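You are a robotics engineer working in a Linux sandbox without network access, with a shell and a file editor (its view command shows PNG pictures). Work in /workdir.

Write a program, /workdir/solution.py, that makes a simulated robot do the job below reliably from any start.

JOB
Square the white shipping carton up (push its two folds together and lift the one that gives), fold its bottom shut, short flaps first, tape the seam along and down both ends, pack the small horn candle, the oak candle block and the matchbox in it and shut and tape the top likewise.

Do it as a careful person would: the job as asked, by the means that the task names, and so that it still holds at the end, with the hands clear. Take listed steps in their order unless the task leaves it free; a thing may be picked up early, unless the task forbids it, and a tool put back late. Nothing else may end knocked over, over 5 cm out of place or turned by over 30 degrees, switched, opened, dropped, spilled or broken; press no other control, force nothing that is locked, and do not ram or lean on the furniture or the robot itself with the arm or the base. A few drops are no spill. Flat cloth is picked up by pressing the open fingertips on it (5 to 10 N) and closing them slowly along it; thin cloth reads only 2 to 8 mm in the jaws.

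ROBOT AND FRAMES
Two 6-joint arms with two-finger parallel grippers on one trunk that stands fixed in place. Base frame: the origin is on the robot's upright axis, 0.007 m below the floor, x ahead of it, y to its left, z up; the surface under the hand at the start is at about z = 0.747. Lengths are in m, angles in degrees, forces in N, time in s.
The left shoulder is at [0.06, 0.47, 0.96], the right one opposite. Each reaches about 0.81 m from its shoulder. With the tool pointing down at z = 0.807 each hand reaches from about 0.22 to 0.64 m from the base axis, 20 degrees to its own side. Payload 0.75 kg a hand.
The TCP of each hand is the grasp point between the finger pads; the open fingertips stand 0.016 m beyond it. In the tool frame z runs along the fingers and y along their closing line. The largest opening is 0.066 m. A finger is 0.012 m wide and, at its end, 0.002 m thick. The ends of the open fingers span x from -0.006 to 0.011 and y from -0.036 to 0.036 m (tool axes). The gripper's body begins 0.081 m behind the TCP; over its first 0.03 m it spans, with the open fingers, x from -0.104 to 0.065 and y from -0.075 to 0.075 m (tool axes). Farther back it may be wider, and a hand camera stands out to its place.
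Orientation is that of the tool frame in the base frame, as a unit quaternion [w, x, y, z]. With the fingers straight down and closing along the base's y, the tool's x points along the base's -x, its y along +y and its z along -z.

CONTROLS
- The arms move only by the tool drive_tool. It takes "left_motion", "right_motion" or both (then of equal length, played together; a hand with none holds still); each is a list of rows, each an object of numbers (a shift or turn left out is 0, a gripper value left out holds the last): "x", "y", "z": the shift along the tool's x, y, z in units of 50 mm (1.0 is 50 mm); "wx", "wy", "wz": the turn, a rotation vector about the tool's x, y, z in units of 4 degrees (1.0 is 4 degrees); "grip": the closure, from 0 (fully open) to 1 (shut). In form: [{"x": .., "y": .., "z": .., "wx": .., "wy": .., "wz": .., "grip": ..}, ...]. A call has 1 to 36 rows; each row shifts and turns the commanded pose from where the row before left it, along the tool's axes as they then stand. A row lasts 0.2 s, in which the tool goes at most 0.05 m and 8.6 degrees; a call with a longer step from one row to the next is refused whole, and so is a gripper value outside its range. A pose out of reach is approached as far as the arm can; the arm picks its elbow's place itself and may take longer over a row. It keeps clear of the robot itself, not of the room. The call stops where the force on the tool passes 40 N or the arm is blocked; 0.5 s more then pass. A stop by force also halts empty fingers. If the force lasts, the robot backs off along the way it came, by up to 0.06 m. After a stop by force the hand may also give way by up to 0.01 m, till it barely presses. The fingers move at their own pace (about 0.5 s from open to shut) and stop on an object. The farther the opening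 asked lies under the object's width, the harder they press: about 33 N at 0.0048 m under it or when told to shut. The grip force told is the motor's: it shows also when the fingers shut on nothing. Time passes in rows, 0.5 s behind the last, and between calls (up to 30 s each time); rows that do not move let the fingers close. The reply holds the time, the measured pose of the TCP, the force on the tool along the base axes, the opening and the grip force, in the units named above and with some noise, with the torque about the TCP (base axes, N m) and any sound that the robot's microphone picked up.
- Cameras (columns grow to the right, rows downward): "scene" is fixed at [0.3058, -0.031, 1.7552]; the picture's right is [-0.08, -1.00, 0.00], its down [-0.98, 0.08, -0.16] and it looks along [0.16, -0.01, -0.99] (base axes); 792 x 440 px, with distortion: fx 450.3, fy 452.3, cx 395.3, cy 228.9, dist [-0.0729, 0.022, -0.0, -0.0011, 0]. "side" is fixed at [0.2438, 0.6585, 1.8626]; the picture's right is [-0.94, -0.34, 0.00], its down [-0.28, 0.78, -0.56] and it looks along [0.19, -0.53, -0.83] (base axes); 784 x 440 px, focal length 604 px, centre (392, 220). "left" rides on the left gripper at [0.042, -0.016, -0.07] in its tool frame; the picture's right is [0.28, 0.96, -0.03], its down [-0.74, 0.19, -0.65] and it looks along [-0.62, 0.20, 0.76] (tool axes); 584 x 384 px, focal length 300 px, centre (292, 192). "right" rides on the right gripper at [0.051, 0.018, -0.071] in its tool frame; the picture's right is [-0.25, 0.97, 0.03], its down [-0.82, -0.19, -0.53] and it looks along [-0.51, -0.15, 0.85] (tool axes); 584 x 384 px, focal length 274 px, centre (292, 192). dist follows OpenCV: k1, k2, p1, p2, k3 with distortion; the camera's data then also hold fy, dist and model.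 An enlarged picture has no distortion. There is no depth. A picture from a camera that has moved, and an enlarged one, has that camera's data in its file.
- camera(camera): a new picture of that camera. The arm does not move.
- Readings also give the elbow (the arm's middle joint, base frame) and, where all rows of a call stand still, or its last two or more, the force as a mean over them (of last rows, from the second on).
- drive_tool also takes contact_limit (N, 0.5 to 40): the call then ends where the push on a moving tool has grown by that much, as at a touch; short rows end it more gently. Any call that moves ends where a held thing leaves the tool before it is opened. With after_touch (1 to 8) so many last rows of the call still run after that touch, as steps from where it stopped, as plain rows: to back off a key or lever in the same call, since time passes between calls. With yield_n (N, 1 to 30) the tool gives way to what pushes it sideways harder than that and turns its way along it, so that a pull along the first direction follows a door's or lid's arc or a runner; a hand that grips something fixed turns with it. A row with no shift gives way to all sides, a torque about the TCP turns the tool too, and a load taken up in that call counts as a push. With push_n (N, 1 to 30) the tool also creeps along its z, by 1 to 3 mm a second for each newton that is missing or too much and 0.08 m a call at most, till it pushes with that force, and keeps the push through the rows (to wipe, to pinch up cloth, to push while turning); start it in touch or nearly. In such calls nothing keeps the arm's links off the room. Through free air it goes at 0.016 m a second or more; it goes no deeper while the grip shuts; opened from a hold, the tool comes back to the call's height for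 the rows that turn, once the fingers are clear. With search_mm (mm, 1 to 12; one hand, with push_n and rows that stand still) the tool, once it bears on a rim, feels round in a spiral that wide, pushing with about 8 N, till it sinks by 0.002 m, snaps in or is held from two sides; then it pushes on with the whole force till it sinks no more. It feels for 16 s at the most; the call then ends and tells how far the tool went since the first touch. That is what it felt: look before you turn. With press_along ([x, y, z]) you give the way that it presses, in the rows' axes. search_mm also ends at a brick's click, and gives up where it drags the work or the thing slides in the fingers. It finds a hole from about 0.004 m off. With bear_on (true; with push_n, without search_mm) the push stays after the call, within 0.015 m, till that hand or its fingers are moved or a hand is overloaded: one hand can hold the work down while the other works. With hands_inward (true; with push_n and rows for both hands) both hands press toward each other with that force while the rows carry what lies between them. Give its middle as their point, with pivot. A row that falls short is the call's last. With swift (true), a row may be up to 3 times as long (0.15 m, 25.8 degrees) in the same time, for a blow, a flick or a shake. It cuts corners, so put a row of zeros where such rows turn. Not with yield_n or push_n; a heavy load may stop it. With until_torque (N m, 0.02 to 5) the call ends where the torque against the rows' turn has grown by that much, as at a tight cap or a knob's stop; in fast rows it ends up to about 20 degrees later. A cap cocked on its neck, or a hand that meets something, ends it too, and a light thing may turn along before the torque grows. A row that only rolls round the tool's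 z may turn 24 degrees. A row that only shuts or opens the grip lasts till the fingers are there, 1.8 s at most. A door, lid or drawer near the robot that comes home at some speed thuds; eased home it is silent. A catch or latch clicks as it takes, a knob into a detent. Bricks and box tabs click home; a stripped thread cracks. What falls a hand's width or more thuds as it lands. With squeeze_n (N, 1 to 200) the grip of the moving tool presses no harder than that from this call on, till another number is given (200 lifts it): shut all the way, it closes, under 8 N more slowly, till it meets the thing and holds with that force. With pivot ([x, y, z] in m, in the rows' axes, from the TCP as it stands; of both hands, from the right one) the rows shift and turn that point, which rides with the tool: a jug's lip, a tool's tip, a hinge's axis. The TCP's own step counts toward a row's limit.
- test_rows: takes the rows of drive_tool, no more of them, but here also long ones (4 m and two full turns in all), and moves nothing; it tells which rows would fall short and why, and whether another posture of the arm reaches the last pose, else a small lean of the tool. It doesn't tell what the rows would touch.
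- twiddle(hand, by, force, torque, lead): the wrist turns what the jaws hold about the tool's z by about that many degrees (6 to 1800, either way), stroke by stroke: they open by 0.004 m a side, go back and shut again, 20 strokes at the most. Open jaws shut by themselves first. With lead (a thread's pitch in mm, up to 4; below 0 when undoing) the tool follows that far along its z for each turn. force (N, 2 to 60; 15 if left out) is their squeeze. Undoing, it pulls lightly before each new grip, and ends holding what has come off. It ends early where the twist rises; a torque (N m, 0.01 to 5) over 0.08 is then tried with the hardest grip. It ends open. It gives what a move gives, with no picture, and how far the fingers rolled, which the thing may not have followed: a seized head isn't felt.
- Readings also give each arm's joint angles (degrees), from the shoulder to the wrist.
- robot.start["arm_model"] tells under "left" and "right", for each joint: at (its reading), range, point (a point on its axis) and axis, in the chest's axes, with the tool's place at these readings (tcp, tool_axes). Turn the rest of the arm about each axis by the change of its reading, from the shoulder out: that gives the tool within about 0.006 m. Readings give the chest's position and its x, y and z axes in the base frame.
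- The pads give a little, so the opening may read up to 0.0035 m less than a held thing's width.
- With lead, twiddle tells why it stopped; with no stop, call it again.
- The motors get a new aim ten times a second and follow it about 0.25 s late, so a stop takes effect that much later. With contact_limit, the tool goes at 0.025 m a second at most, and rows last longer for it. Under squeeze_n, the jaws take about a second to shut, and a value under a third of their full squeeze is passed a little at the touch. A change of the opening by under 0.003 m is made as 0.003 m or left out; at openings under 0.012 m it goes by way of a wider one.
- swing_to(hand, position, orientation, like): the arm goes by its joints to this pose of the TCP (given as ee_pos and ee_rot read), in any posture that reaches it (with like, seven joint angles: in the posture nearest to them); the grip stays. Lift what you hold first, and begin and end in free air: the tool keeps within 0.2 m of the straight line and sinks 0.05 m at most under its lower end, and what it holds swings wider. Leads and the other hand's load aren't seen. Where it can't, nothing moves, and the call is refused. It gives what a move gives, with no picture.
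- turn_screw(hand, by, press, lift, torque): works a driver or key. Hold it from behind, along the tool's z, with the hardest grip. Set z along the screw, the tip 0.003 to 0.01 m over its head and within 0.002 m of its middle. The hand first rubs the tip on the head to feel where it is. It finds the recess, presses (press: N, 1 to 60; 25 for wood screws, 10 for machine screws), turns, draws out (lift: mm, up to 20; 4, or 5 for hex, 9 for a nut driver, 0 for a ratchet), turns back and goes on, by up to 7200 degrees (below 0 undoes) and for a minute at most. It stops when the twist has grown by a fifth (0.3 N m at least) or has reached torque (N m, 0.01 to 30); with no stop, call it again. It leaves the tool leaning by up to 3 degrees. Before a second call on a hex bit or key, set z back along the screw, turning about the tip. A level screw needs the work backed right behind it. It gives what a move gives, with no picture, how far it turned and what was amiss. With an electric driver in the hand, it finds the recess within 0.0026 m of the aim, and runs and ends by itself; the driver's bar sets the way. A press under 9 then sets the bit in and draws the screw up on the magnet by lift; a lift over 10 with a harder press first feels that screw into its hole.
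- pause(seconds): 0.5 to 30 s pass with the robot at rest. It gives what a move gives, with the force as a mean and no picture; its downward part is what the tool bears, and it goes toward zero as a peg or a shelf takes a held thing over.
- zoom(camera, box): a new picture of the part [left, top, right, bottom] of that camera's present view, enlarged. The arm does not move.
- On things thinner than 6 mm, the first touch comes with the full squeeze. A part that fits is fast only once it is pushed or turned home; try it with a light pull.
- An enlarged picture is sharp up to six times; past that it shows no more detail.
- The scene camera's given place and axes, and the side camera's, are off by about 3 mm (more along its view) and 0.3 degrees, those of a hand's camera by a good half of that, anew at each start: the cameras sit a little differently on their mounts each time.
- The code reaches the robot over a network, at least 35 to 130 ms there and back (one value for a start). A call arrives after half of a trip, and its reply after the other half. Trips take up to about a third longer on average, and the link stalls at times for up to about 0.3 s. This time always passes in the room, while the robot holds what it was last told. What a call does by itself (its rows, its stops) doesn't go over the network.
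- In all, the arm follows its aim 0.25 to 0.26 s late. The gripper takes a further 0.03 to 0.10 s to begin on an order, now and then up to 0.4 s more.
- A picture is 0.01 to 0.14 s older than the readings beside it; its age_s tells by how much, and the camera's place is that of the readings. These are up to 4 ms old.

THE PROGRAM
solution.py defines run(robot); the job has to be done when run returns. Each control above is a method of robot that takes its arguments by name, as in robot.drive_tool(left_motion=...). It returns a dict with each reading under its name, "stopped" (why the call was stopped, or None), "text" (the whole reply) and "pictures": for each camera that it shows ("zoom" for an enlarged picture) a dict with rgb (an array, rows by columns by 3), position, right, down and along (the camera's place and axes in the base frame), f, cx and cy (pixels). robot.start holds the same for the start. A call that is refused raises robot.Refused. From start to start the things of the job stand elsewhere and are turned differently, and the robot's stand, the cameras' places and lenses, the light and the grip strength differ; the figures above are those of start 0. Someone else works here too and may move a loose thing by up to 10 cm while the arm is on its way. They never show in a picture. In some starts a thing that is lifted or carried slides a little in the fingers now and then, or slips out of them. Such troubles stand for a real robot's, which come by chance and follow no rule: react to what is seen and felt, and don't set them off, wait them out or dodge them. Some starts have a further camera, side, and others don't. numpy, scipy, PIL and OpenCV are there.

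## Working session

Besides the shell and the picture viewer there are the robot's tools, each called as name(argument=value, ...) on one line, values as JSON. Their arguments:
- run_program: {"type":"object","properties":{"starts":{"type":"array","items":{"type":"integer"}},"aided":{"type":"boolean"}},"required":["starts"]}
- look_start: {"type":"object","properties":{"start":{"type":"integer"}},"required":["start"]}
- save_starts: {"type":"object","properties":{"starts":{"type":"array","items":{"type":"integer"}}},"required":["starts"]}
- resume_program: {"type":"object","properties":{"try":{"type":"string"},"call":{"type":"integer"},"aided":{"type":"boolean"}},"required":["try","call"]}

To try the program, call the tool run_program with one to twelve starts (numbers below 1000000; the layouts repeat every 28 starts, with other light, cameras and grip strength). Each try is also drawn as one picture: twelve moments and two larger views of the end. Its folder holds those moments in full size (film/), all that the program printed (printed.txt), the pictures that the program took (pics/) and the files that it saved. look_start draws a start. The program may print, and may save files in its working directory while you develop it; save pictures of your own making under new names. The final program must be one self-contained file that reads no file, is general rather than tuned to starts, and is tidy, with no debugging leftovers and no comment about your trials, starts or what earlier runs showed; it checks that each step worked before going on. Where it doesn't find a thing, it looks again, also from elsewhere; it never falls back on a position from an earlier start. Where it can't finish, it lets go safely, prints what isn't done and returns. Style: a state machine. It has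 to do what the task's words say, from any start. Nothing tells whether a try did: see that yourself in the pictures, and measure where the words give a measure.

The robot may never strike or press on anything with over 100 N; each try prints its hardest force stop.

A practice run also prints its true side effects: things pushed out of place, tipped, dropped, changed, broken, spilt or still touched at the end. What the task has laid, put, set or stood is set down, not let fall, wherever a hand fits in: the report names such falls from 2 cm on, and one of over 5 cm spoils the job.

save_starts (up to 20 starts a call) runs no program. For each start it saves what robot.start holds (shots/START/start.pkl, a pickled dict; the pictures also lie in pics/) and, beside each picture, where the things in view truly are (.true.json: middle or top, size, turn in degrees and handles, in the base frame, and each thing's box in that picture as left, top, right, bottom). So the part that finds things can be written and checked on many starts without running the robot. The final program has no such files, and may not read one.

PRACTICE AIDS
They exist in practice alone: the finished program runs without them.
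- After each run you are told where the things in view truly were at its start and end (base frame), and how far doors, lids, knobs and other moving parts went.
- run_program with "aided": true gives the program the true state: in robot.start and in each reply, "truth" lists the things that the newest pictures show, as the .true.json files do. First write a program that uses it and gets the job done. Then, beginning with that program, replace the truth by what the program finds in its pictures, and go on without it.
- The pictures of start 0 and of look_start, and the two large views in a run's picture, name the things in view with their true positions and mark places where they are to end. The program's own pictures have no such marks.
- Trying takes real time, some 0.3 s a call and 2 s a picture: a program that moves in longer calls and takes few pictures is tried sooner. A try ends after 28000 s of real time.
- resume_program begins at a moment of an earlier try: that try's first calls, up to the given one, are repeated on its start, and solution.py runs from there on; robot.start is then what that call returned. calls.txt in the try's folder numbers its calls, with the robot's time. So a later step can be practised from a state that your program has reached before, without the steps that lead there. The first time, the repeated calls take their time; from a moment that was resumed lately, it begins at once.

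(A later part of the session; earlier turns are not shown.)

```bash
cd /workdir && cat src/20_carton.py src/30_vision.py
```

```text
# ---------------------------------------------------------------- the carton

LENGTH, WIDTH, HALF_WALL, FLAP, BOARD = 0.22, 0.15, 0.0505, 0.076, 0.004
BOTTOM, TOP = 0, 1
LONG, SHORT = (0, 2), (1, 3)

Box = namedtuple('Box', 'centre R half')


def strokes_round(corners, counts):
    """Cuts the sides of a polygon into so many strokes each, of five points each."""
    corners = np.array(corners, float)
    sides = zip(corners, np.roll(corners, -1, axis=0), counts)
    return np.vstack([a + (b - a) * ((np.arange(5 * n) + 0.7) / (5 * n + 0.4)).reshape(n, 5, 1) for a, b, n in sides])


def panel_strokes():
    """Strokes round both faces of the twelve panels, anticlockwise and in half sizes, and their panels."""
    strokes = [strokes_round([(-s, s, -1), (-s, s, 1), (s, s, 1), (s, s, -1)], [3, 8 if panel % 2 == 0 else 6] * 2)
               for panel in range(12) for s in (1, -1)]
    return np.vstack(strokes), np.repeat(np.arange(24) // 2, [len(s) for s in strokes])


PANEL_STROKES, PANEL_OF = panel_strokes()


class Flap(namedtuple('Flap', 'hinge out axis angle half')):
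    """A flap: the middle of its crease, its wall's outward normal, the way it points when unfolded."""

    @property
    def crease(self):
        """The axis about which it folds inward."""
        return cross(self.out, self.axis)

    def along(self, angle=None):
        angle = self.angle if angle is None else angle
        return self.axis * cos(angle) - self.out * sin(angle)

    def normal(self, angle=None):
        return cross(self.along(angle), self.crease)

    def point(self, radius, angle=None):
        return self.hinge + self.along(angle) * radius


class Carton:
    """The tube of four walls with its eight flaps.

    Its x runs along the long walls and its z toward the bottom flaps; `corner` is the
    angle between its walls.
    """

    ink = vec(0.5, -0.4, -0.8)

    def __init__(self, centre, R, corner, folds=None):
        self.centre, self.R, self.corner = centre, R, corner
        self.folds = np.zeros((2, 4)) if folds is None else np.array(folds, float)

    @staticmethod
    def lying(centre, yaw, corner):
        return Carton(centre, frame(cross(heading(yaw), Z), y=Z), corner)

    def moved(self, Q, pivot, step=ZERO):
        return Carton(pivot + Q @ (self.centre - pivot) + step, Q @ self.R, self.corner, self.folds)

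    def corners(self):
        long = self.R[:, 0] * LENGTH / 2
        short = self.R @ heading(self.corner) * WIDTH / 2
        return self.centre + np.array([-long - short, long - short, long + short, short - long])

    @property
    def upper(self):
        return BOTTOM if self.R[2, 2] > 0 else TOP

    def flap(self, wall, end=None):
        end = self.upper if end is None else end
        a, b = self.corners()[[wall, (wall + 1) % 4]]
        out = cross(unit(b - a), self.R[:, 2])
        axis = self.R[:, 2] * (1 if end == BOTTOM else -1)
        hinge = (a + b + out * BOARD) / 2 + axis * (HALF_WALL - BOARD * (wall in SHORT))
        return Flap(hinge, out, axis, self.folds[end, wall], norm(b - a) / 2 - 0.003)

    def facing(self, direction, walls):
        return max(walls, key=lambda wall: self.flap(wall).out @ direction)

    @cached_property
    def boxes(self):
        """The walls, the bottom flaps and the top flaps."""
        walls, flaps = [], []
        for end, wall in itertools.product((BOTTOM, TOP), range(4)):
            f = self.flap(wall, end)
            flaps.append(Box(f.point(FLAP / 2), np.column_stack([f.crease, f.normal(), f.along()]),
                             vec(f.half, BOARD / 2, FLAP / 2)))
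            if end == BOTTOM:
                height = (f.hinge - self.centre) @ f.axis
                walls.append(Box(f.hinge - f.axis * height, np.column_stack([f.crease, f.out, f.axis]),
                                 vec(f.half + 0.003, BOARD / 2, height)))
        return walls + flaps

    @cached_property
    def faces(self):
        """The strokes round the panels' broad faces, and those faces' normals."""
        centres, axes, halves = (np.array(part)[PANEL_OF] for part in zip(*self.boxes))
        strokes = centres[:, None] + np.einsum('gij,gkj->gki', axes, PANEL_STROKES * halves[:, None])
        return strokes, axes[:, :, 1] * PANEL_STROKES[:, 0, 1:2]

    def outline(self, eye):
        return self.faces[0]

    def visible(self, strokes, eye):
        middles = strokes.mean(axis=1)
        rays = (eye - middles) / np.linalg.norm(eye - middles, axis=1)[:, None]
        level = PANEL_STROKES[:, :, 2].mean(axis=1)
        on_wall = PANEL_OF < 4
        fold = self.folds[np.where(on_wall, level < 0, PANEL_OF // 4 - 1), PANEL_OF % 4]
        unbent = ((level < -0.999) | on_wall & (level > 0.999)) & (np.abs(fold) < 35)
        seen = (np.sum(self.faces[1] * rays, axis=1) > 0.15) & ~unbent
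        seen[seen] = ~shadowed(middles[seen] + self.faces[1][seen] * 0.0005, rays[seen], self.boxes)
        return seen


def box_distance(points, boxes):
    """How far each point lies from the nearest box."""
    centres, axes, halves = (np.array(part) for part in zip(*boxes))
    local = np.einsum('pbi,bij->pbj', points[:, None] - centres, axes)
    return np.linalg.norm(np.maximum(np.abs(local) - halves, 0), axis=2).min(axis=1)


def shadowed(points, rays, boxes):
    """Whether the ray from each point meets a box."""
    centres, axes, halves = (np.array(part) for part in zip(*boxes))
    local = np.einsum('pbi,bij->pbj', points[:, None] - centres, axes)
    way = np.einsum('pi,bij->pbj', rays, axes) + 1e-12
    enter, leave = -local / way - halves / np.abs(way), -local / way + halves / np.abs(way)
    return np.any(np.maximum(enter.max(axis=2), 0) < leave.min(axis=2), axis=1)


# ---------------------------------------------------------------- seeing

# Turns log RGB into brightness and two colour channels. Colour counts more, as shadows leave it alone.
CONTRAST = np.array([[1 / 3, 1 / 3, 1 / 3], [1.3, -1.3, 0], [0.6, 0.6, -1.2]], np.float32)


def sample(image, pixels, outside=0):
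    flat = pixels.reshape(-1, pixels.shape[-2], 2).astype(np.float32)
    values = cv2.remap(image, flat, None, cv2.INTER_LINEAR, borderValue=outside)
    return values.reshape(pixels.shape[:-1] + image.shape[2:])


class Stand:
    """How a fixed camera truly sits."""

    def __init__(self):
        self.error = np.zeros(6)


class View:
    """A picture, with its camera's place and the parts that the arms hide."""

    def __init__(self, picture, carrier, arms):
        self.carrier = carrier
        self.rgb = np.asarray(picture['rgb'])
        self.focal = vec(picture['f'], picture.get('fy', picture['f']))
        self.middle = vec(picture['cx'], picture['cy']) - 0.5
        self.distortion = picture.get('dist')
        position = vec(*picture['position'])
        axes = frame(vec(*picture['along']), x=vec(*picture['right']))
        if isinstance(carrier, Arm):
            p, R = carrier.read_pose
            position, axes, self.q = R.T @ (position - p), R.T @ axes, carrier.read
        self.mount = position, axes
        self.postures = [(arm, arm.read, arm.width) for arm in arms]
        self.contrast = cv2.transform(np.log(self.rgb.astype(np.float32) + 14), CONTRAST)
        self.blurs = {}
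        self.place()
        self.mask()

    def place(self):
        position, axes = self.mount
        if isinstance(self.carrier, Arm):
            p, R = self.carrier.true_pose(self.q)
            self.eye, self.axes = p + R @ (position + self.carrier.eye_error), R @ axes
        else:
            self.eye, self.axes = position + self.carrier.error[:3], exp_rot(self.carrier.error[3:]) @ axes
        return self.eye

    def project(self, points):
        local = (points - self.eye) @ self.axes
        flat = local[..., :2] / np.maximum(local[..., 2:], 1e-3)
        if self.distortion is not None:
            k1, k2, p1, p2 = self.distortion[:4]
            square = np.minimum(np.sum(flat ** 2, axis=-1, keepdims=True), 2)
            flat = (flat * (1 + k1 * square + k2 * square ** 2 + 2 * (flat @ [p2, p1])[..., None])
                    + square * [p2, p1])
        return np.clip(flat * self.focal + self.middle, -2e4, 2e4)

    def mask(self):
        hidden = np.zeros(self.rgb.shape[:2], np.uint8)
        rim = np.array([d for d in itertools.product((-1, 0, 1), repeat=3) if any(d)], float)
        rim /= np.linalg.norm(rim, axis=1)[:, None]
        for arm, q, width in self.postures:
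            centres, radii = arm.balls(q, width)
            own = arm is self.carrier
            for part in FINGER_PARTS if own else FINGER_PARTS + ARM_PARTS:
                points = centres[part, None] + rim * (radii[part, None, None] + (0.002 if own else 0.008))
                points = points[(points - self.eye) @ self.axes[:, 2] > 0.01]
                if len(points):
                    cv2.fillConvexPoly(hidden, cv2.convexHull(self.project(points).astype(np.int32)), 1)
        self.free = 1 - hidden.astype(np.float32)

    def shows(self, points):
        return sample(self.free, self.project(points)) > 0.99

    def blurred(self, sigma):
        if sigma not in self.blurs:
            self.blurs[sigma] = cv2.GaussianBlur(self.contrast, (0, 0), sigma)
        return self.blurs[sigma]

    def edges(self, shape, spread):
        """Looks for each visible stroke of a shape's outline, about `spread` metres to either side.

        Gives the strokes' indices, their normals, where their middles are seen and how clearly.
        """
        strokes = shape.outline(self.eye)
        pixels = self.project(strokes)
        chord = pixels[:, -1] - pixels[:, 0]
        length = np.linalg.norm(chord, axis=1)
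        index = np.flatnonzero(shape.visible(strokes, self.eye) & self.shows(strokes).all(axis=1) & (length > 3))
        if not len(index):
            return index, np.zeros((0, 2)), np.zeros((0, 2)), np.zeros(0)
        pixels, normal = pixels[index], (chord[:, ::-1] * [1, -1])[index] / length[index, None]
        width = max(1.0, spread * self.focal[0] / norm(strokes[index].mean(axis=(0, 1)) - self.eye))
        blur = float(np.clip(2 ** np.round(np.log2(width / 5)), 0.7, 4))
        steps = np.arange(-np.ceil(4 * width / blur) - 4, np.ceil(4 * width / blur) + 5) * blur / 2
        grid = pixels[:, :, None] + steps[:, None] * normal[:, None, None]
        profile = sample(self.blurred(blur), grid).mean(axis=1)
        free = sample(self.free, grid).min(axis=1) > 0.99
        change = profile[:, 6:] - profile[:, :-6]
        size = np.linalg.norm(change, axis=2) * np.where(change @ shape.ink < 0, 0.3, 1)
        before, here, after = size[:, :-2], size[:, 1:-1], size[:, 2:]
        peak = (here >= before) & (here > after) & free[:, :-8] & free[:, 8:]
        strength = peak * here ** 2 / (here ** 2 + 0.12 ** 2)
        offset = steps[4:-4] + blur / 4 * (after - before) / np.maximum(2 * here - before - after, 1e-6) * peak
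        best = np.arange(len(index)), np.argmax(strength * np.exp(-0.5 * (offset / width) ** 2), axis=1)
        return index, normal, pixels.mean(axis=1) + offset[best][:, None] * normal, strength[best]


Fit = namedtuple('Fit', 'shape support count error')


def fit(views, build, sigma, spread):
    """Moves the shape build(x) onto the edges in the views; x has the prior spread `sigma`.

    Gives the shape, the share of its visible outline that is borne out, how many strokes
    that outline has, and how unsure x remains.
    """
    sigma = np.array(sigma, float)
    x = np.zeros(len(sigma))

    def misfit(values):
        shape = build(values * sigma)
        return np.concatenate([
            np.sum((view.project(shape.outline(view.place())[index]).mean(axis=1) - seen) * normal, axis=1)
            for view, (index, normal, seen, _) in zip(views, found)])

    for reach in np.r_[np.geomspace(spread, 0.001, int(2.5 * np.log(spread / 0.001)) + 2), 0.001]:
        shape = build(x * sigma)
        scales = [view.focal[0] / norm(view.place() - shape.centre) for view in views]
        found = [view.edges(shape, reach) for view in views]
        strength = np.concatenate([f[3] for f in found])
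        noise = np.concatenate([np.full(len(f[0]), np.hypot(0.4, 0.4 * reach * s)) for f, s in zip(found, scales)])
        residual = misfit(x) / noise
        jacobian = np.column_stack([(misfit(x + d * 0.01) / noise - residual) / 0.01 for d in np.eye(len(x))])
        step = np.zeros(len(x))
        for _ in range(6):
            weighted = jacobian.T * strength / (1 + (residual + jacobian @ step) ** 2) / 2
            information = weighted @ jacobian + np.eye(len(x))
            step = -np.linalg.solve(information, weighted @ residual + x)
        x = x + step
    support = np.sum(strength / (1 + (residual + jacobian @ step) ** 4 / 30)) / max(len(strength), 1)
    return Fit(build(x * sigma), support, len(strength), np.sqrt(np.diag(np.linalg.inv(information))) * sigma)


def calibrate(views, carton):
    """Finds the arms' and the cameras' errors from their views of the flat carton."""
    carriers = list(dict.fromkeys(view.carrier for view in views))
    priors = [ARM_ERRORS if isinstance(c, Arm) else np.repeat([0.004, 0.006], 3) for c in carriers]
    sigma = [vec(0.03, 0.03, 0.015, 6, 0.3)] + priors

    def build(x):
        place, *errors = np.split(x, np.cumsum([len(s) for s in sigma])[:-1])
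        for carrier, error in zip(carriers, errors):
            carrier.error = error
        return Carton.lying(carton.centre + place[:3], bearing(carton.R[:, 0]) + place[3], carton.corner + place[4])

    return fit(views, build, np.concatenate(sigma), 0.03)
```

```bash
cd /workdir && cat exp/dev.py tools/x.sh tools/env.py tools/last.sh tools/rect.py tools/layouts.py
```

```text
import pickle, json, builtins, glob, copy, time
np.set_printoptions(precision=4, suppress=True, linewidth=220)
def print(*a):
    with open('log.txt','a') as f: builtins.print(*a,file=f)
CAL={16:dict(left=([-.9,-.2,-.6,2.5,-.2,-1.9],[-3.1,2.2,.1],[-.1,.5]),right=([-.4,-.8,.6,1,-.3,-.4],[2.4,-.1,1.3],[.1,.5])),
     11:dict(left=([.4,-.3,0,-1.4,.1,.3],[.2,-.3,.6],[.2,.3]),right=([.4,-.6,0,-1.3,-.6,-.3],[-1.6,1.5,.6],[-.2,.7]))}
def loadall(f):
    o=[]
    with open(f,'rb') as f:
        while 1:
            try: o.append(pickle.load(f))
            except EOFError: return o
class Dev(Body):
    def __init__(s,robot,layout=None,resume=None):
        s.things={}; s.cams={}; s.clock=0; s.mem={}
        Body.__init__(s,robot)
        if resume:
            L=[e for f in glob.glob(f'/workdir/runs/{resume}*/state.pkl') for e in loadall(f) if e[0]<=s.clock+.05]
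            for a,d in zip(s.arms,L[-1][1]): a.__dict__.update(d); a.way=Way(*a.way); a.take(s.reply)
            s.mem=L[-1][2]; s.things=L[-1][3]; s.pic('scene'); s.save()
        else:
            for a in s.arms:
                if layout is not None:
                    o,t,r=CAL[layout][a.name]; a.offsets=np.radians(o); a.shift=vec(*t)/1e3; a.lean=exp_rot(np.radians([*r,0]))
                s.anchor(a)
    def take(s,r):
        for t in r.get('truth') or []: s.things[t['name'].replace('white shipping carton','').strip() or 'c']=dict(t,at=r.get('clock',s.clock))
        s.clock=r.get('clock',s.clock)
        if r.get('stopped'): print('STOPPED',s.clock,r['stopped'])
        ex=[l for l in r['text'].split('\n') if not l.startswith(('left_','right_','chest','clock','stop','taken')) and 'joints allow' not in l and 'cx and cy' not in l]
        if ex: print('  !',s.clock,' | '.join(ex))
        return Body.take(s,r)
    def save(s):
        with open('state.pkl','ab') as f: pickle.dump((s.clock,[dict(a.__dict__,way=tuple(a.way)) for a in s.arms],s.mem,s.things),f)
    def play(s,steps,**o):
        r=Body.play(s,steps,**o); s.save()
        if not r and 'contact_limit' not in o: s.pic('scene'); s.show('ABORT'); raise Trouble('stopped')
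        return r
    def show(s,tag=''):
        o=f"[{tag}] t={s.clock}"
        for a in s.arms:
            p,R=a.pose()
            o+=f" {a.name[0].upper()} e={np.round((p-a.way.p)*1e3).astype(int)} r={angle_between(R,a.way.R):.1f} F={np.round(a.force).astype(int)} w={a.width*1e3:.0f}"
        c=s.things.get('c'); o+=f" | c={c['centre']} {c['yaw']:.0f} {c['tilt']} "
        for n,t in sorted(s.things.items()):
            if 'now' in t and n not in('back wall',) and not(n=='right wall' and s.things.get('left wall',t)['at']>=t['at'] and 'left wall' in s.things) and abs(t['now'])>.9: o+=''.join(w[0] for w in n.split())+f"={t['now']:.0f}"+('?' if t['at']<s.clock else '')+' '
        print(o)
    def pic(s,cam):
        c=s.take(s.robot.camera(camera=cam))['pictures'][cam]; s.cams[cam]=c; return c
    def zoom(s,cam,p,half=0.25):
        if cam not in s.cams or cam in('left','right'): s.cams[cam]=s.robot.start['pictures'][cam] if cam in s.robot.start.get('pictures',{}) and cam in('scene','side') else s.pic(cam)
        c=s.cams[cam]; d=p-c['position']; z=d@c['along']; u=c['cx']+c['f']*(d@c['right'])/z; v=c['cy']+c['f']*(d@c['down'])/z
        H,Wd=c['rgb'].shape[:2]; w=min(half*c['f']/z,Wd/2); h=min(w*H/Wd,H/2)
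        u=np.clip(u,w,Wd-w); v=np.clip(v,h,H-h)
        return s.take(s.robot.zoom(camera=cam,box=[int(u-w),int(v-h),int(u+w),int(v+h)]))['pictures']['zoom']
    def wait(s,t): s.take(s.robot.pause(seconds=t))
    def to(s,ways,opening=None):
        P={}
        for a,w in ways.items():
            P[a]=[a.solve(x.p,x.R) for x in (w if isinstance(w,list) else [w])]
            if any(q is None for q in P[a]): raise Trouble(f'to {a.name} {w}')
        return s.sweep(P,opening)
    def cframe(s):
        """hinge A mid point (table level), u, a ; carton lying on its front wall"""
        c=s.things['c']; u=heading(c['yaw']); return vec(*c['centre'])-Z*.002-u*.11,u,cross(Z,u)
def run(robot):
    import traceback
    try: main(robot)
    except Exception: print(traceback.format_exc()[-450:])
M=vec(.004,0,0)
def tube(b,cam='scene'):
    """standing tube: centre, u (left->right along long walls), wall angle, up sign"""
    if cam: b.pic(cam)
    T=b.things; cen=lambda n: vec(*T[n]['centre']); ok=lambda n: n in T and T[n]['at']>=b.clock-.01
    u=heading(T['c']['yaw'])
    th=[180-T[n]['now'] if n=='back wall' else T[n]['now'] for n in('back wall','left wall','right wall') if ok(n)][0]
    c=[(cen(p)+cen(q))/2 for p,q in(('c','back wall'),('left wall','right wall')) if ok(p) and ok(q)][0]
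    return c,u,th
def gunframe(b,cam='scene'):
    if cam: b.pic(cam)
    g=b.things['red tape gun']; G=vec(*g['centre']); e1=heading(g['yaw']); return G,e1,cross(e1,Z)
def gs(b):
    g=b.things['red tape gun']; return f"gun {g['centre']} yaw {g['yaw']} tilt {g['tilt']} h {g['handles'][0]}"+('' if g['at']>=b.clock else ' OLD')

def gap(A,B): return (np.linalg.norm(A[0][:,None]-B[0][None],axis=2)-A[1][:,None]-B[1][None]).min()
def platgap(A):
    d=A[0][7:][:,[0,2]]-[.168,.828]; return (np.linalg.norm(np.maximum(d,0),axis=1)+np.minimum(d.max(1),0)-A[1][7:]).min()
import os
if os.environ.get('DRY'):
    print=builtins.print; Real=Dev
    class Dev(Real):
        def __init__(s,robot,layout=None,resume=None):
            s.left,s.right=s.arms=Arm('left'),Arm('right'); s.worst=[9,9,9,9]
            L=[e for f in glob.glob(f'/workdir/runs/{resume or "025"}*/state.pkl') for e in loadall(f) if e[0]<=float(os.environ['DRY'])]
            for a,d in zip(s.arms,L[-1][1]): a.__dict__.update(d); a.way=Way(*a.way)
            s.mem=L[-1][2]; s.things=L[-1][3]; s.clock=-1; s.reply={'text':''}
            s.things.setdefault('red tape gun',dict(centre=[.469,-.413,.777],yaw=24.,tilt=0,handles=[[0,0,0]],at=0))
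        def play(s,steps,**o):
            for i in range(len(next(iter(steps.values())))):
                for a,st in steps.items():
                    a.q,a.way=st[i]; a.read=a.q
                    if a.way.opening is not None: a.width=a.way.opening
                B=[a.balls(a.q) for a in s.arms]
                s.worst=np.minimum(s.worst,[gap(*B),min(map(platgap,B)),min((c[:,2]-r).min() for c,r in B)-.747,min(np.degrees(np.minimum(a.q-JOINT_LIMITS[:,0],JOINT_LIMITS[:,1]-a.q)).min() for a in steps)/1e3])
            return True
        def show(s,tag=''):
            if os.environ.get('V') or min(s.worst[:2])<.012 or s.worst[3]<.006: print(f'[{tag}] arm/plat/table/limit',np.round(np.array(s.worst)*1e3),*[np.degrees(a.q).round() for a in s.arms])
            s.worst=[9,9,9,9]
        def pic(s,*a,**k): pass
        zoom=wait=settle=save=pic

ROL=vec(-.1795,-.034,.011)
def gunballs():
    g=[(x,17,0,17) for x in range(-140,-20,24)]+[(35+29*cos(t),-10+29*sin(t),0,27) for t in range(0,360,45)]+[(141.5,51,z,12) for z in(-14,0,14)]+[(118,32,z,14) for z in(-12,12)]+[(92,30,0,25),(55,45,0,20)]
    return np.array([(4-(a+42),17-b,11-c,r) for a,b,c,r in g])/1e3
def roller(b):
    """true roller centre (base), and in the tool frame, from truth"""
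    g=b.things['red tape gun']; G=vec(*g['centre']); d=unit(vec(*g['handles'][0])-G); p,R=b.right.pose(); n=unit(-R[:,2]+d*(d@R[:,2]))
    if b.clock<0: return p+R@ROL,ROL
    k=unit(vec(-94.2,17.2)); m=cross(d,n); e1=d*k[0]-m*k[1]; r=G+e1*.1415+cross(e1,n)*.051
    return r,R.T@(r-p)
def swung(way,pivot,axis,deg,step=ZERO):
    Q=turn(axis,deg); return way._replace(p=pivot+Q@(way.p-pivot)+step,R=Q@way.R)
def leaning(toward,lean):
    """hand pointing down and along `toward`, mount up"""
    return frame(-Z*cos(lean)+toward*sin(lean),x=-toward-Z*sin(lean))
WN=['front','right','back','left']
def truecarton(b,guess,cam='scene'):
    """Carton fitted to the fresh truth"""
    if b.clock<0: return guess
    if cam: b.pic(cam)
    T={n:t for n,t in b.things.items() if t['at']>=b.clock-.01}
    names=['c','right wall','back wall','left wall']+[f'{w} {e} flap' for e in('bottom','top') for w in WN]
    folds=guess.folds.copy(); th=guess.corner
    for i,n in enumerate(names):
        if n in T and i>3: folds.flat[i-4]=T[n]['now']
        elif n in T and i: th=180-T[n]['now'] if i==2 else T[n]['now']
    mk=lambda x: Carton(guess.centre+x[:3],exp_rot(x[3:])@guess.R,th,folds)
    def res(x):
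        C=mk(x); B=C.boxes(); return np.concatenate([B[i].centre-T[n]['centre'] for i,n in enumerate(names) if n in T]+[C.flap((i-4)%4,(i-4)//4).hinge-T[n]['pivot'] for i,n in enumerate(names) if n in T and i>3]+[x[3:]*1e-4])
    r=min((least_squares(res,np.r_[0,0,0,v]) for v in(ZERO,X*3,Y*3,Z*3)),key=lambda r:r.cost)
    if np.abs(r.fun).max()>.003: print('truecarton resid',np.abs(r.fun).max())
    return mk(r.x)
def cs(C): return f"{(C.centre*1e3).round(1)} yaw {bearing(C.R[:,0]):.1f} z {C.R[:,2].round(3)} th {C.corner:.1f} {C.folds.round().astype(int).ravel()}"
#!/bin/bash
# x.sh exp/fN.py [robot time of the resumed state]: build solution.py and dry-run it (prints only tight clearances; V=1 all)
cd /workdir; cat src/00_head.py src/10_motion.py src/20_carton.py exp/dev.py $1 > solution.py; cd /tmp; DRY=${2:-99999} python3 -c "
import runpy; runpy.run_path('/workdir/solution.py')['run'](None)" | tail -${N:-25} | cut -c1-200
import builtins,glob,pickle,sys,time,os,json
for _f in sorted(glob.glob('/workdir/src/*.py')): exec(compile(open(_f).read(),_f,'exec'))
np.set_printoptions(precision=4,suppress=True,linewidth=200)
def draw(v,shapes,scale=1,tag='',crop=None):
    im=cv2.resize(np.ascontiguousarray(v.rgb[...,::-1]),None,fx=scale,fy=scale,interpolation=cv2.INTER_CUBIC); v.place()
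    for c in cv2.findContours(cv2.resize((v.free<.5).astype(np.uint8),im.shape[1::-1]),0,2)[0]: cv2.polylines(im,[c],1,(255,0,255),1)
    for s,col in zip(shapes,[(0,255,0),(0,255,255),(255,255,0),(0,0,255),(255,0,0)]*3):
        st=s.outline(v.eye); ok=s.visible(st,v.eye)
        for p in v.project(st[ok])[:,::2].reshape(-1,2): cv2.circle(im,tuple(((p+.5)*scale-.5).round().astype(int).tolist()),0 if scale<1.4 else 1,col,-1)
    if crop:
        c=(v.project(shapes[0].centre)+.5)*scale; im=cv2.getRectSubPix(im,(crop,crop),tuple(np.clip(c,0,3000).tolist()))
    cv2.putText(im,tag,(2,12),0,.45,(0,255,255)); return im
def mont(ims,cols,size=None,out='/workdir/v/a.jpg'):
    size=size or ims[0].shape[1::-1]; ims=[cv2.resize(i,size,interpolation=cv2.INTER_AREA) for i in ims]; ims+=[ims[0]*0]*(-len(ims)%cols)
    cv2.imwrite(out,np.vstack([np.hstack(ims[i:i+cols]) for i in range(0,len(ims),cols)]),[1,93])
#!/bin/bash
# montage of the last N program pictures in a run: last.sh [cols] [scale] [N] [run]
cd /workdir; R=${4:-$(ls -d runs/* | tail -1)}; F=$(ls $R/pics/*.png | grep -v '/000_' | tail -${3:-6}); echo $R $(echo $F | wc -w) pics
rm -f v/a.jpg; [ -n "$F" ] && python3 tools/mont.py v/a.jpg ${1:-3} ${2:-0.7} $F; cat $R/log.txt 2>/dev/null | cut -c1-240; tail -1 $R/calls.txt
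import sys; sys.path.insert(0,'/workdir/exp')
from lib import *
from builtins import print
import cv2
def P2(c,P):
    d=P-c['position']; z=d@c['along']; x=d@c['right']/z; y=d@c['down']/z
    if 'dist' in c:
        k=c['dist']; r2=x*x+y*y; g=1+k[0]*r2+k[1]*r2*r2
        x,y=x*g+2*k[2]*x*y+k[3]*(r2+2*x*x),y*g+k[2]*(r2+2*y*y)+2*k[3]*x*y
    return np.stack([c['cx']+c['f']*x-.5,c['cy']+c.get('fy',c['f'])*y-.5],-1)
def rectify(c,O,e1,e2,r1,r2,res):
    g1,g2=np.meshgrid(np.arange(r1[0],r1[1],res),np.arange(r2[0],r2[1],res))
    uv=P2(c,O+g1[...,None]*e1+g2[...,None]*e2).astype(np.float32)
    return cv2.remap(c['rgb'],uv[...,0],uv[...,1],cv2.INTER_CUBIC)[...,::-1].copy()
def grid(im,r1,r2,res,step=.01):
    for v in np.arange(np.ceil(r1[0]/step)*step,r1[1],step):
        x=int(round((v-r1[0])/res))
        for w in np.arange(np.ceil(r2[0]/step)*step,r2[1],step):
            y=int(round((w-r2[0])/res)); cv2.circle(im,(x,y),2 if round(v/step)%5==0 and round(w/step)%5==0 else 0,(255,0,0),-1)
        if round(v/step)%5==0: cv2.putText(im,str(round(v*1e3)),(x-10,12),0,.4,(0,255,255))
    for w in np.arange(np.ceil(r2[0]/step)*step,r2[1],step):
        if round(w/step)%5==0: cv2.putText(im,str(round(w*1e3)),(0,int((w-r2[0])/res)+4),0,.4,(0,255,255))
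    return im
def loadpic(f):
    c={k:(np.array(v) if isinstance(v,list) else v) for k,v in json.load(open(f[:-4]+'.json')).items()}; c['rgb']=cv2.imread(f)[...,::-1].copy(); return c
def trueflat(tr):
    T={t['name'][22:]:t for t in tr if 'carton' in t['name']}
    L={'':(.11,0),'left wall':(.075,0),'back wall':(.26,0),'right wall':(.295,0)}
    for e,s in(('top',1),('bottom',-1)):
        L.update({f'front {e} flap':(.11,s*.089),f'back {e} flap':(.26,s*.089),f'left {e} flap':(.075,s*.085),f'right {e} flap':(.295,s*.085)})
    a=np.array([complex(*L[k]) for k in T if k in L]); b=np.array([complex(*T[k]['centre'][:2]) for k in T if k in L])
    r=np.sum((b-b.mean())*np.conj(a-a.mean())); r/=abs(r); o=b.mean()-r*a.mean()
    zs=[T[k]['centre'][2]-{'':.002,'f':.002,'l':.0086,'b':.0112,'r':.0046}[k[:1]] for k in T if k in L]
    u=A(r.real,r.imag,0); return A(o.real,o.imag,np.mean(zs)),u,np.cross(Z,u)
import sys; sys.path.insert(0,'/workdir/tools')
from rect import *
import glob,json,pickle
ims=[]; res=.0042; LAY={}
for s in range(28):
    st=pickle.load(open(f'shots/{s}/start.pkl','rb')); tr=[]
    for f in sorted(glob.glob(f'shots/{s}/pics/*.true.json')):
        for t in json.load(open(f))['things']:
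            if not any(t['name']==k['name'] and t.get('centre')==k.get('centre') for k in tr): tr.append(t)
    O,u,a=trueflat(tr); LAY[s]=dict(flat=(O,u,a),things=tr)
    c=st['pictures']['scene']; c={k:(np.array(v) if isinstance(v,list) else v) for k,v in c.items()}
    im=rectify(c,A(0,0,O[2]),A(0,-1,0),A(-1,0,0),(-.6,.75),(-.78,-.14),res/2); im=cv2.resize(im,None,fx=.5,fy=.5,interpolation=cv2.INTER_AREA)
    px=lambda p:(int((.6-p[1])/res),int((.78-p[0])/res))
    cv2.rectangle(im,px((.55,.1)),px((.27,-.25)),(0,255,0),1)
    cv2.putText(im,f"{s}{'s' if 'side' in st['pictures'] else ''} z{O[2]:.3f}",(2,148),0,.42,(0,255,255))
    ims.append(im)
pickle.dump(LAY,open('shots/lay.pkl','wb'))
ims+=[ims[0]*0]*2
cv2.imwrite('v/a.jpg',np.vstack([np.hstack(ims[i:i+5]) for i in range(0,30,5)]),[1,92])
```

```bash
cd /workdir && for f in f2 f3 f6 f7 f9 g1 g2 g6 g7; do echo "#### $f"; cat exp/$f.py; done
```

```text
#### f2
def run(robot):
    b=Dev(robot,16); L,Rr=b.arms; b.show('start')
    O,u,a=b.cframe()
    RL=frame(-Z*cos(27)+u*sin(27),x=-u); RR=frame(-Z*cos(10)-u*sin(10),x=u)
    E=vec(-.003,0,.016)
    C=O+u*.37
    b.to({L:placed(O-u*.01+Z*.08,RL,at=E),Rr:placed(C+u*.01+Z*.08,RR,at=E)},.053)
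    b.move({L:placed(O-u*.008+Z*.008,RL,at=E),Rr:placed(C+u*.008+Z*.008,RR,at=E)}); b.settle(L,Rr); b.show('down'); b.pic('scene')
    B=O+u*.22+Z*.004
    def st(F,h,v=.03):
        b.move({L:placed(O+Z*.002,RL,force=u*F,at=E),Rr:placed(C+u*.001+Z*(.002+h),RR,force=-u*F,at=E)},speed=v); b.show(f'{F} {h}')
    for F,h in[(0,0),(6,0),(12,.004),(14,.008),(16,.012),(16,.016),(16,.02)]:
        st(F,h)
    for th,F in[(14,10),(20,8),(35,5),(50,4),(70,3)]:
        b.move({L:placed(O+Z*.002,RL,force=u*F,at=E),Rr:placed(B+.15*(u*cos(th)+Z*sin(th))-Z*.007+u*.002,turn(a,min(th-7,15))@RR,force=-u*F,at=E)},speed=.06); b.show(f'th {th}')
    b.zoom('scene',O+u*.18,.3)
    for th in(55,40,25,15):
        b.move({Rr:placed(B+.15*(u*cos(th)+Z*sin(th))-Z*.007+u*.002,turn(a,15)@RR,at=E)},speed=.06); b.show(f'th {th}')
    b.move({L:[L.shifted(-u*.01),L.shifted(Z*.15-u*.01)],Rr:[Rr.shifted(u*.01),Rr.shifted(Z*.12+u*.01)]}); b.show('free')
    b.zoom('scene',O+u*.18,.3); b.show('free')
#### f3
def main(robot):
    b=Dev(robot,resume='012'); L,Rr=b.arms; L.bias*=0; Rr.bias*=0; b.show('start')
    O,u,a=b.cframe(); th=23
    H=O+u*.18-a*.0505+Z*(.006+.15*sin(th))
    T=62; R=frame(a*cos(T)-Z*sin(T),x=u); d=-R[:,2]
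    M=vec(.004,0,0)
    low=vec(.004,.033*np.sign(-R[2,1]),.016)
    b.to({L:L.shifted(Z*.08+Y*.2),Rr:placed(H-a*.09+Z*.06,R,at=low)},.066); b.show('pre')
    b.move({Rr:[placed(H-a*.09-Z*.015,R,at=low),placed(H-a*.062-Z*.015,R,at=low),placed(H+d*.04,R,at=M)]},speed=.08); b.show('in')
    b.jaws(Rr,0); b.show('shut'); b.zoom('side',H,.3)
    P=H+d*.04
    for T,dz,dx in[(62,.03,0.01),(65,.08,0.03),(75,.14,.05),(90,.16,.06)]:
        R=frame(a*cos(T)-Z*sin(T),x=u)
        b.move({Rr:placed(P+Z*dz+a*dx,R,at=M)},speed=.08); b.zoom('side',H+Z*.05,.3); b.show(f'T{T}')
    b.pic('scene'); b.show('hang')
#### f6
def main(robot):
    b=Dev(robot,resume='018'); L,Rr=b.arms; b.show('start')
    c,u,th=tube(b); TZ=.747
    b.move({L:L.shifted(Y*.08)})
    b.move({Rr:[Rr.shifted(vec(.39,-.04,c[2])-c),Rr.shifted(vec(.39,-.04,TZ+.128)-c)]},speed=.08); b.show('down')
    b.jaws(Rr,.02); b.move({Rr:Rr.shifted(Z*.06)}); c,u,th=tube(b); b.show('free'); print(c,th)
    def ways(th,z,o=None):
        d=heading(bearing(-u)+th)
        return {h:placed(c*vec(1,1,0)+u*.112*h.sign+Z*(TZ+z),frame(-Z,x=d),o,at=M) for h in b.arms}
    def seq(a,e,z,o=None): 
        W=[ways(t,z,o) for t in np.linspace(a,e,6)]; return {h:[w[h] for w in W] for h in b.arms}
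    b.to(ways(th,.28),.025); b.settle(L,Rr); b.move(ways(th,.228),speed=.06); b.move(ways(th,.228,0),rest=1); b.show('pinched')
    b.move(seq(th,158,.232)); b.pic('scene'); b.show('158'); b.wait(2)
    b.move(seq(158,90,.232)); b.move(ways(90,.228)); b.move(ways(90,.228,.05),rest=1); b.move(ways(90,.28)); c,u,th=tube(b); b.show('released'); print(c,th)
    b.pic('side')
#### f7
def main(robot):
    b=Dev(robot,resume='019'); L,Rr=b.arms; L.bias*=0; Rr.bias*=0; b.show('start')
    c,u,th=tube(b); a=cross(Z,u); T=vec(.004,0,.016)
    def ways(f,r=.055,up=0):
        W={}
        for h in b.arms:
            o=u*h.sign; H=c+o*.11+Z*.0465; d=Z*cos(f)-o*sin(f); n=o*cos(f)+Z*sin(f)
            W[h]=placed(H+d*r+n*.005+Z*up,frame(-Z*cos(28)-o*sin(28),x=-a),0,at=T)
        return W
    def seq(fs,**k): return {h:[ways(f,**k)[h] for f in fs] for h in b.arms}
    b.move(ways(-15,up=.05)); b.move(ways(-15)); b.settle(L,Rr); b.pic('scene')
    for f in(10,30,60,90): b.move(seq([f-10,f]),speed=.05); b.show(f'f{f}')
    b.zoom('scene',c,.25)
    b.move(seq([70,50,30,10]),speed=.05); b.show('rel'); b.wait(5); b.show('5s')
    b.move(seq([30,50,70,90]),speed=.05); b.wait(20); b.show('held')
    b.move(seq([70,50,30,10]),speed=.05); b.show('rel')
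    b.move(seq([30,50,70,90,110],r=.04),speed=.05); b.show('110')
    b.move(seq([70,50,30]),speed=.05); b.show('rel')
    b.move(seq([30,50,70,90,110,125],r=.03),speed=.05); b.show('125'); b.zoom('scene',c,.25)
    b.move(seq([70,50,30]),speed=.05); b.show('rel')
    b.move(ways(30,up=.08)); b.zoom('scene',c,.25); b.zoom('side',c,.25); b.show('end')
#### f9
def main(robot):
    b=Dev(robot,resume='020'); L,Rr=b.arms; L.bias*=0; Rr.bias*=0; b.show('start')
    c,u,th=tube(b); a=cross(Z,u); T=vec(.004,0,.016)
    def ways(f,r=.035,up=0,F=0):
        W={}
        for h in b.arms:
            o=u*h.sign; H=c+o*.11+Z*.0465+a*.008; d=Z*cos(f)-o*sin(f); n=o*cos(f)+Z*sin(f)
            W[h]=placed(H+d*r+n*.005+Z*up,frame(-Z-o*sin(8)+a*sin(8),x=-a),0,at=T,force=-n*F)
        return W
    def seq(fs,**k): return {h:[ways(f,**k)[h] for f in fs] for h in b.arms}
    b.move(ways(30,up=.03)); b.move(ways(30)); b.pic('scene')
    for g,hold in((115,0),(130,0),(145,0),(145,20)):
        b.move(seq([70,90,110,g],F=7),speed=.05); b.show(f'f{g}')
        if hold: b.zoom('scene',c,.25); b.wait(hold); b.show('held')
        b.move(seq([100,70,45]),speed=.05); b.show('rel')
    b.move(ways(30,up=.08)); b.wait(10); b.zoom('scene',c,.25); b.show('end')
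#### g1
def main(robot):
    b=Dev(robot,resume='022'); L,Rr=b.arms; L.bias*=0; Rr.bias*=0
    c,u,th=tube(b); a=cross(Z,u); y0=bearing(u)
    def grip(c,yaw,up=0):
        u=heading(yaw); return placed(c-cross(Z,u)*.077+Z*(.105+up),frame(-Z,x=u),at=M)
    b.to({L:Way(vec(.39,.25,1.08),L.way.R)}); b.to({Rr:[grip(c+u*.1,y0,.09),grip(c,y0,.06)]},.03); b.move({Rr:grip(c,y0)},speed=.08); b.jaws(Rr,0); b.pic('scene'); b.show('pinch')
    goal=vec(.41,-.04,c[2])
    b.move({Rr:[grip(c+(goal-c)*t,y0*(1-t),.004) for t in np.linspace(0,1,7)]}); b.pic('scene'); b.show('turned')
    b.jaws(Rr,.03); b.move({Rr:Rr.shifted(Z*.06)})
    c,u,th=tube(b); a=cross(Z,u); T=vec(.011,0,.016)
    if b.clock<0: c,u,a=goal,X,Y
    def ways(f,r=.06,up=0,out=0,F=0):
        W={}
        for h in b.arms:
            o=-a*h.sign; H=c+o*.075+Z*.0505; d=Z*cos(f)-o*sin(f); n=o*cos(f)+Z*sin(f)
            W[h]=placed(H+d*r+n*.004+Z*up+o*out,frame(-Z*cos(55)-o*sin(55),x=-Z),.06,at=T,force=-n*F)
        return W
    def seq(fs,**k): return {h:[ways(f,**k)[h] for f in fs] for h in b.arms}
    b.to(ways(0,up=.07,out=.05),.06); b.move(ways(0,out=.02)); b.settle(L,Rr); b.pic('scene'); b.show('pre')
    b.move(ways(0),speed=.04); b.show('touch')
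    for f in(10,20,30,45,60,75,90): 
        b.move(seq([f-5,f],F=5),speed=.05); b.show(f'f{f}')
        if f in(30,90): b.zoom('scene',c,.25)
    b.move(ways(90,F=10)); b.show('hard')
    b.wait(25)
    b.move(seq([70,50,30]),speed=.05); b.show('rel')
    b.move(ways(30,up=.05,out=.1)); b.zoom('scene',c,.25); b.show('end')
#### g2
def main(robot):
    b=Dev(robot,resume='029'); L,Rr=b.arms; T=vec(.004,0,.016)
    c,u,th=tube(b); a=cross(Z,u); top=c+Z*.0545; s=-u; b.mem.update(c=c,u=u)
    G,e1,e2=gunframe(b); b.zoom('side',G,.17); print(gs(b))
    P=G-e1*.042+e2*.017-Z*.005; R=frame(-Z,x=-e1)
    b.to({Rr:[placed(P+Z*.25,R,at=T),placed(P+Z*.1,R,at=T)]},.05); b.pic('right'); b.move({Rr:placed(P,R,at=T)},speed=.08); b.jaws(Rr,0); b.show('grip'); Rr.load=(4.5,vec(-.058,.012,.011)); Rr.held=gunballs()
    b.move({Rr:Rr.shifted(Z*.2)},speed=.06); b.pic('scene'); print(gs(b)); b.show('lifted')
    def w(p,th,F=ZERO): return placed(p,frame(a,x=Z*cos(th)-s*sin(th)),force=F,at=ROL)
    def look(tag):
        b.zoom('side',Rr.point(ROL),.16); b.pic('right'); b.show(tag); print('   ',gs(b),((Rr.point(ROL)-top)*1e3).round())
    E=top+u*.114
    b.move({Rr:[w(E+u*.1-a*.12+Z*.05,-60),w(E+u*.04-Z*.055,0)]}); b.settle(Rr); b.show('hover')
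    RL=frame(-Z*cos(40)+heading(-20)*sin(40),x=-Z); TL=vec(.011,0,.016); PL=top+s*.04
    b.to({L:placed(PL+Z*.07,RL,at=TL)},.066); b.settle(L); b.show('L above')
    b.move({L:[placed(PL+Z*.03,RL,at=TL),placed(PL+Z*.015,RL,at=TL,force=-Z*12),placed(PL,RL,at=TL,force=-Z*20)]},speed=.04); b.show('L press')
    b.move({Rr:[w(E+u*.012-Z*.055,5),w(E+u*.012-Z*.055,5,s*3)]},speed=.04); look('wall')
    b.move({Rr:w(E+u*.012,5,s*3)},speed=.04); b.show('up')
    b.move({Rr:[w(E+(u*cos(k)+Z*sin(k))*.012,5,-(u*cos(k)*3+Z*sin(k)*8)) for k in(30,60,90)]},speed=.03); look('edge')
    b.move({Rr:w(E+s*.07+Z*.012,-10,-Z*10)},speed=.04); look('top')
#### g6
def main(robot):
    b=Dev(robot,resume='030'); L,Rr=b.arms; c,u=vec(.4105,-.0515,.874),heading(1); a=cross(Z,u); top=c+Z*.0525; s=-u; Rr.bias*=0; b.mem.update(c=c,u=u); ROL[:2]=-.186,-.037
    def w(x,z,th,fx=0,fz=0): return placed(top+(u*x+Z*z)/1e3,frame(a,x=Z*cos(th)-s*sin(th)),force=u*fx+Z*fz,at=ROL)
    def go(tag,*ws,speed=.04):
        b.move({Rr:list(ws)},speed=speed); b.pic('right'); r,t=roller(b); p,R=Rr.pose()
        if b.clock<0: return b.show(tag)
        print(tag,b.clock,'read',((Rr.point(ROL)-top)*1e3).round(),'true',((r-top)*1e3).round(),(t*1e3).round(),Rr.force.round(),'T %.2f'%((Rr.torque-cross(R@Rr.load[1],-Z*4.5))@a),Rr.width)
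    go('pre',w(140,-34,5))
    for f in(1,2,3,4,6): go(f'wall{f}',w(126,-34,5,-f))
    for z in(-25,-8): go('up',w(126,z,5,-6))
    go('corner',w(128,-6,5),w(126,24,0),w(101,24,-8),w(101,12,-10),w(101,12,-10,0,-9))
    go('half',w(40,12,-8,0,-9))
    TL=vec(.011,0,.016); RL=frame(-Z*cos(55)-a*sin(55),x=-Z); PL=top+a*.052
    b.move({L:L.shifted(Z*.04+s*.03)},speed=.05); b.to({L:[L.shifted(a*.12),placed(PL+Z*.05+a*.05,RL,at=TL),placed(PL+Z*.03,RL,at=TL)]}); b.move({L:[placed(PL,RL,at=TL),placed(PL,RL,at=TL,force=-Z*18)]},speed=.05)
    go('end',w(-101,12,-12,0,-9))
    go('corner',w(-101,19,-15),w(-122,16,-35),w(-132,-8,-55)); go('in',w(-126,-8,-55,7))
    go('down',w(-126,-22,-55,7)); go('down',w(-126,-35,-55,7)); go('down',w(-126,-52,-55,7)); go('back',w(-126,-38,-55,7))
    for k in range(1,6): go('off',w(-126-12*k,-38-5*k,-55+8*k))
    b.zoom('scene',top,.2)
    b.move({L:L.shifted(Z*.06+a*.08)}); b.move({Rr:[w(-160,60,-20),w(0,100,-20)]}); b.move({Rr:Rr.shifted(-a*.12)})
    b.to({L:Way(vec(.23,.04,.90),frame(heading(-50)-Z*.9,x=-Z))}); b.pic('left'); b.show('near')
    b.to({L:[Way(vec(.4,.12,1.),frame(heading(-70)-Z*.9,x=-Z)),Way(vec(.58,.06,.89),frame(heading(-88)-Z*.2,x=X))]}); b.pic('left')
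#### g7
def main(robot):
    b=Dev(robot,resume='035'); L,Rr=b.arms; T=vec(.004,0,.016); L.bias*=0; Rr.bias*=0
    G,e1=vec(.469,-.413,.777),heading(24); e2=cross(e1,Z); P=G-e1*.048+e2*.017-Z*.005; R=frame(-Z,x=-e1)
    b.move({Rr:placed(P+Z*.15,R,at=T),L:Way(vec(.45,.16,.95),frame(-Y-Z*.5,x=X))}); b.move({Rr:placed(P,R,at=T)},speed=.06); Rr.load=None; Rr.held=np.zeros((0,4)); b.jaws(Rr,.05); b.move({Rr:Rr.shifted(Z*.15)})
    c,u,th=tube(b); print(gs(b)); a=cross(Z,u); C=c-Z*.028; TC=vec(.005,0,.016)
    def ways(f,up=0,out=0,F=0):
        W={}; Q=turn(a,-f)
        for h in b.arms:
            o=-a*h.sign; R=frame(-o*cos(30*cos(f))-Q@Z*sin(30*cos(f)),x=Q@Z)
            W[h]=placed(C+o*(.079+.006*abs(sin(30*cos(f)))+out)+Z*up,R,.066,at=TC,force=-o*F)
        return W
    def seq(ws): return {h:[w[h] for w in ws] for h in b.arms}
    b.to(ways(0,.08,.05),.066); b.show('to'); b.move(ways(0,0,.015)); b.settle(L,Rr); b.move(seq([ways(0),ways(0,F=8)]),speed=.04); b.pic('scene'); b.show('clamp')
    b.move(ways(0,.09,F=8),speed=.08); b.pic('scene'); b.show('up')
    b.move(seq([ways(f,.09,F=8) for f in range(15,91,15)])); b.zoom('scene',c,.3); b.show('90')
    b.move(seq([ways(f,.09,F=8) for f in range(105,181,15)])); b.pic('scene'); b.show('180')
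    b.move(ways(180,-.02,F=8),speed=.08); b.zoom('scene',c,.3); b.show('down')
    b.move(seq([ways(180,-.02),ways(180,-.01,.03),ways(180,.12,.04)]))
    c,u,th=tube(b); b.show('free')
    if b.clock<0: c=c-Z*.074
    if u[0]<0: u=-u
    a=cross(Z,u)
    def ways(f,r=.055,up=0,F=0):
        W={}
        for h in b.arms:
            o=-a*h.sign; H=c+o*.075+Z*.0505; d=Z*cos(f)-o*sin(f); n=o*cos(f)+Z*sin(f)
            W[h]=placed(H+d*.076+Z*up,frame(-Z*cos(22)-o*sin(22),x=-o),.06,at=vec(-.012,0,-.008),force=n*F)
        return W
    b.to(ways(0,up=.07),.06); b.move(seq([ways(10,up=.04),ways(10)])); b.pic('scene'); b.show('in')
    for f in(-10,-20,-35): b.move(seq([ways(f+8,F=4),ways(f,F=4)]),speed=.05); b.pic('scene'); b.show(f'f{f}')
    b.move(seq([ways(-5),ways(-5,up=.06)])); b.move({h:h.shifted(-a*h.sign*.1) for h in b.arms}); b.zoom('scene',c,.3); b.show('end')
```

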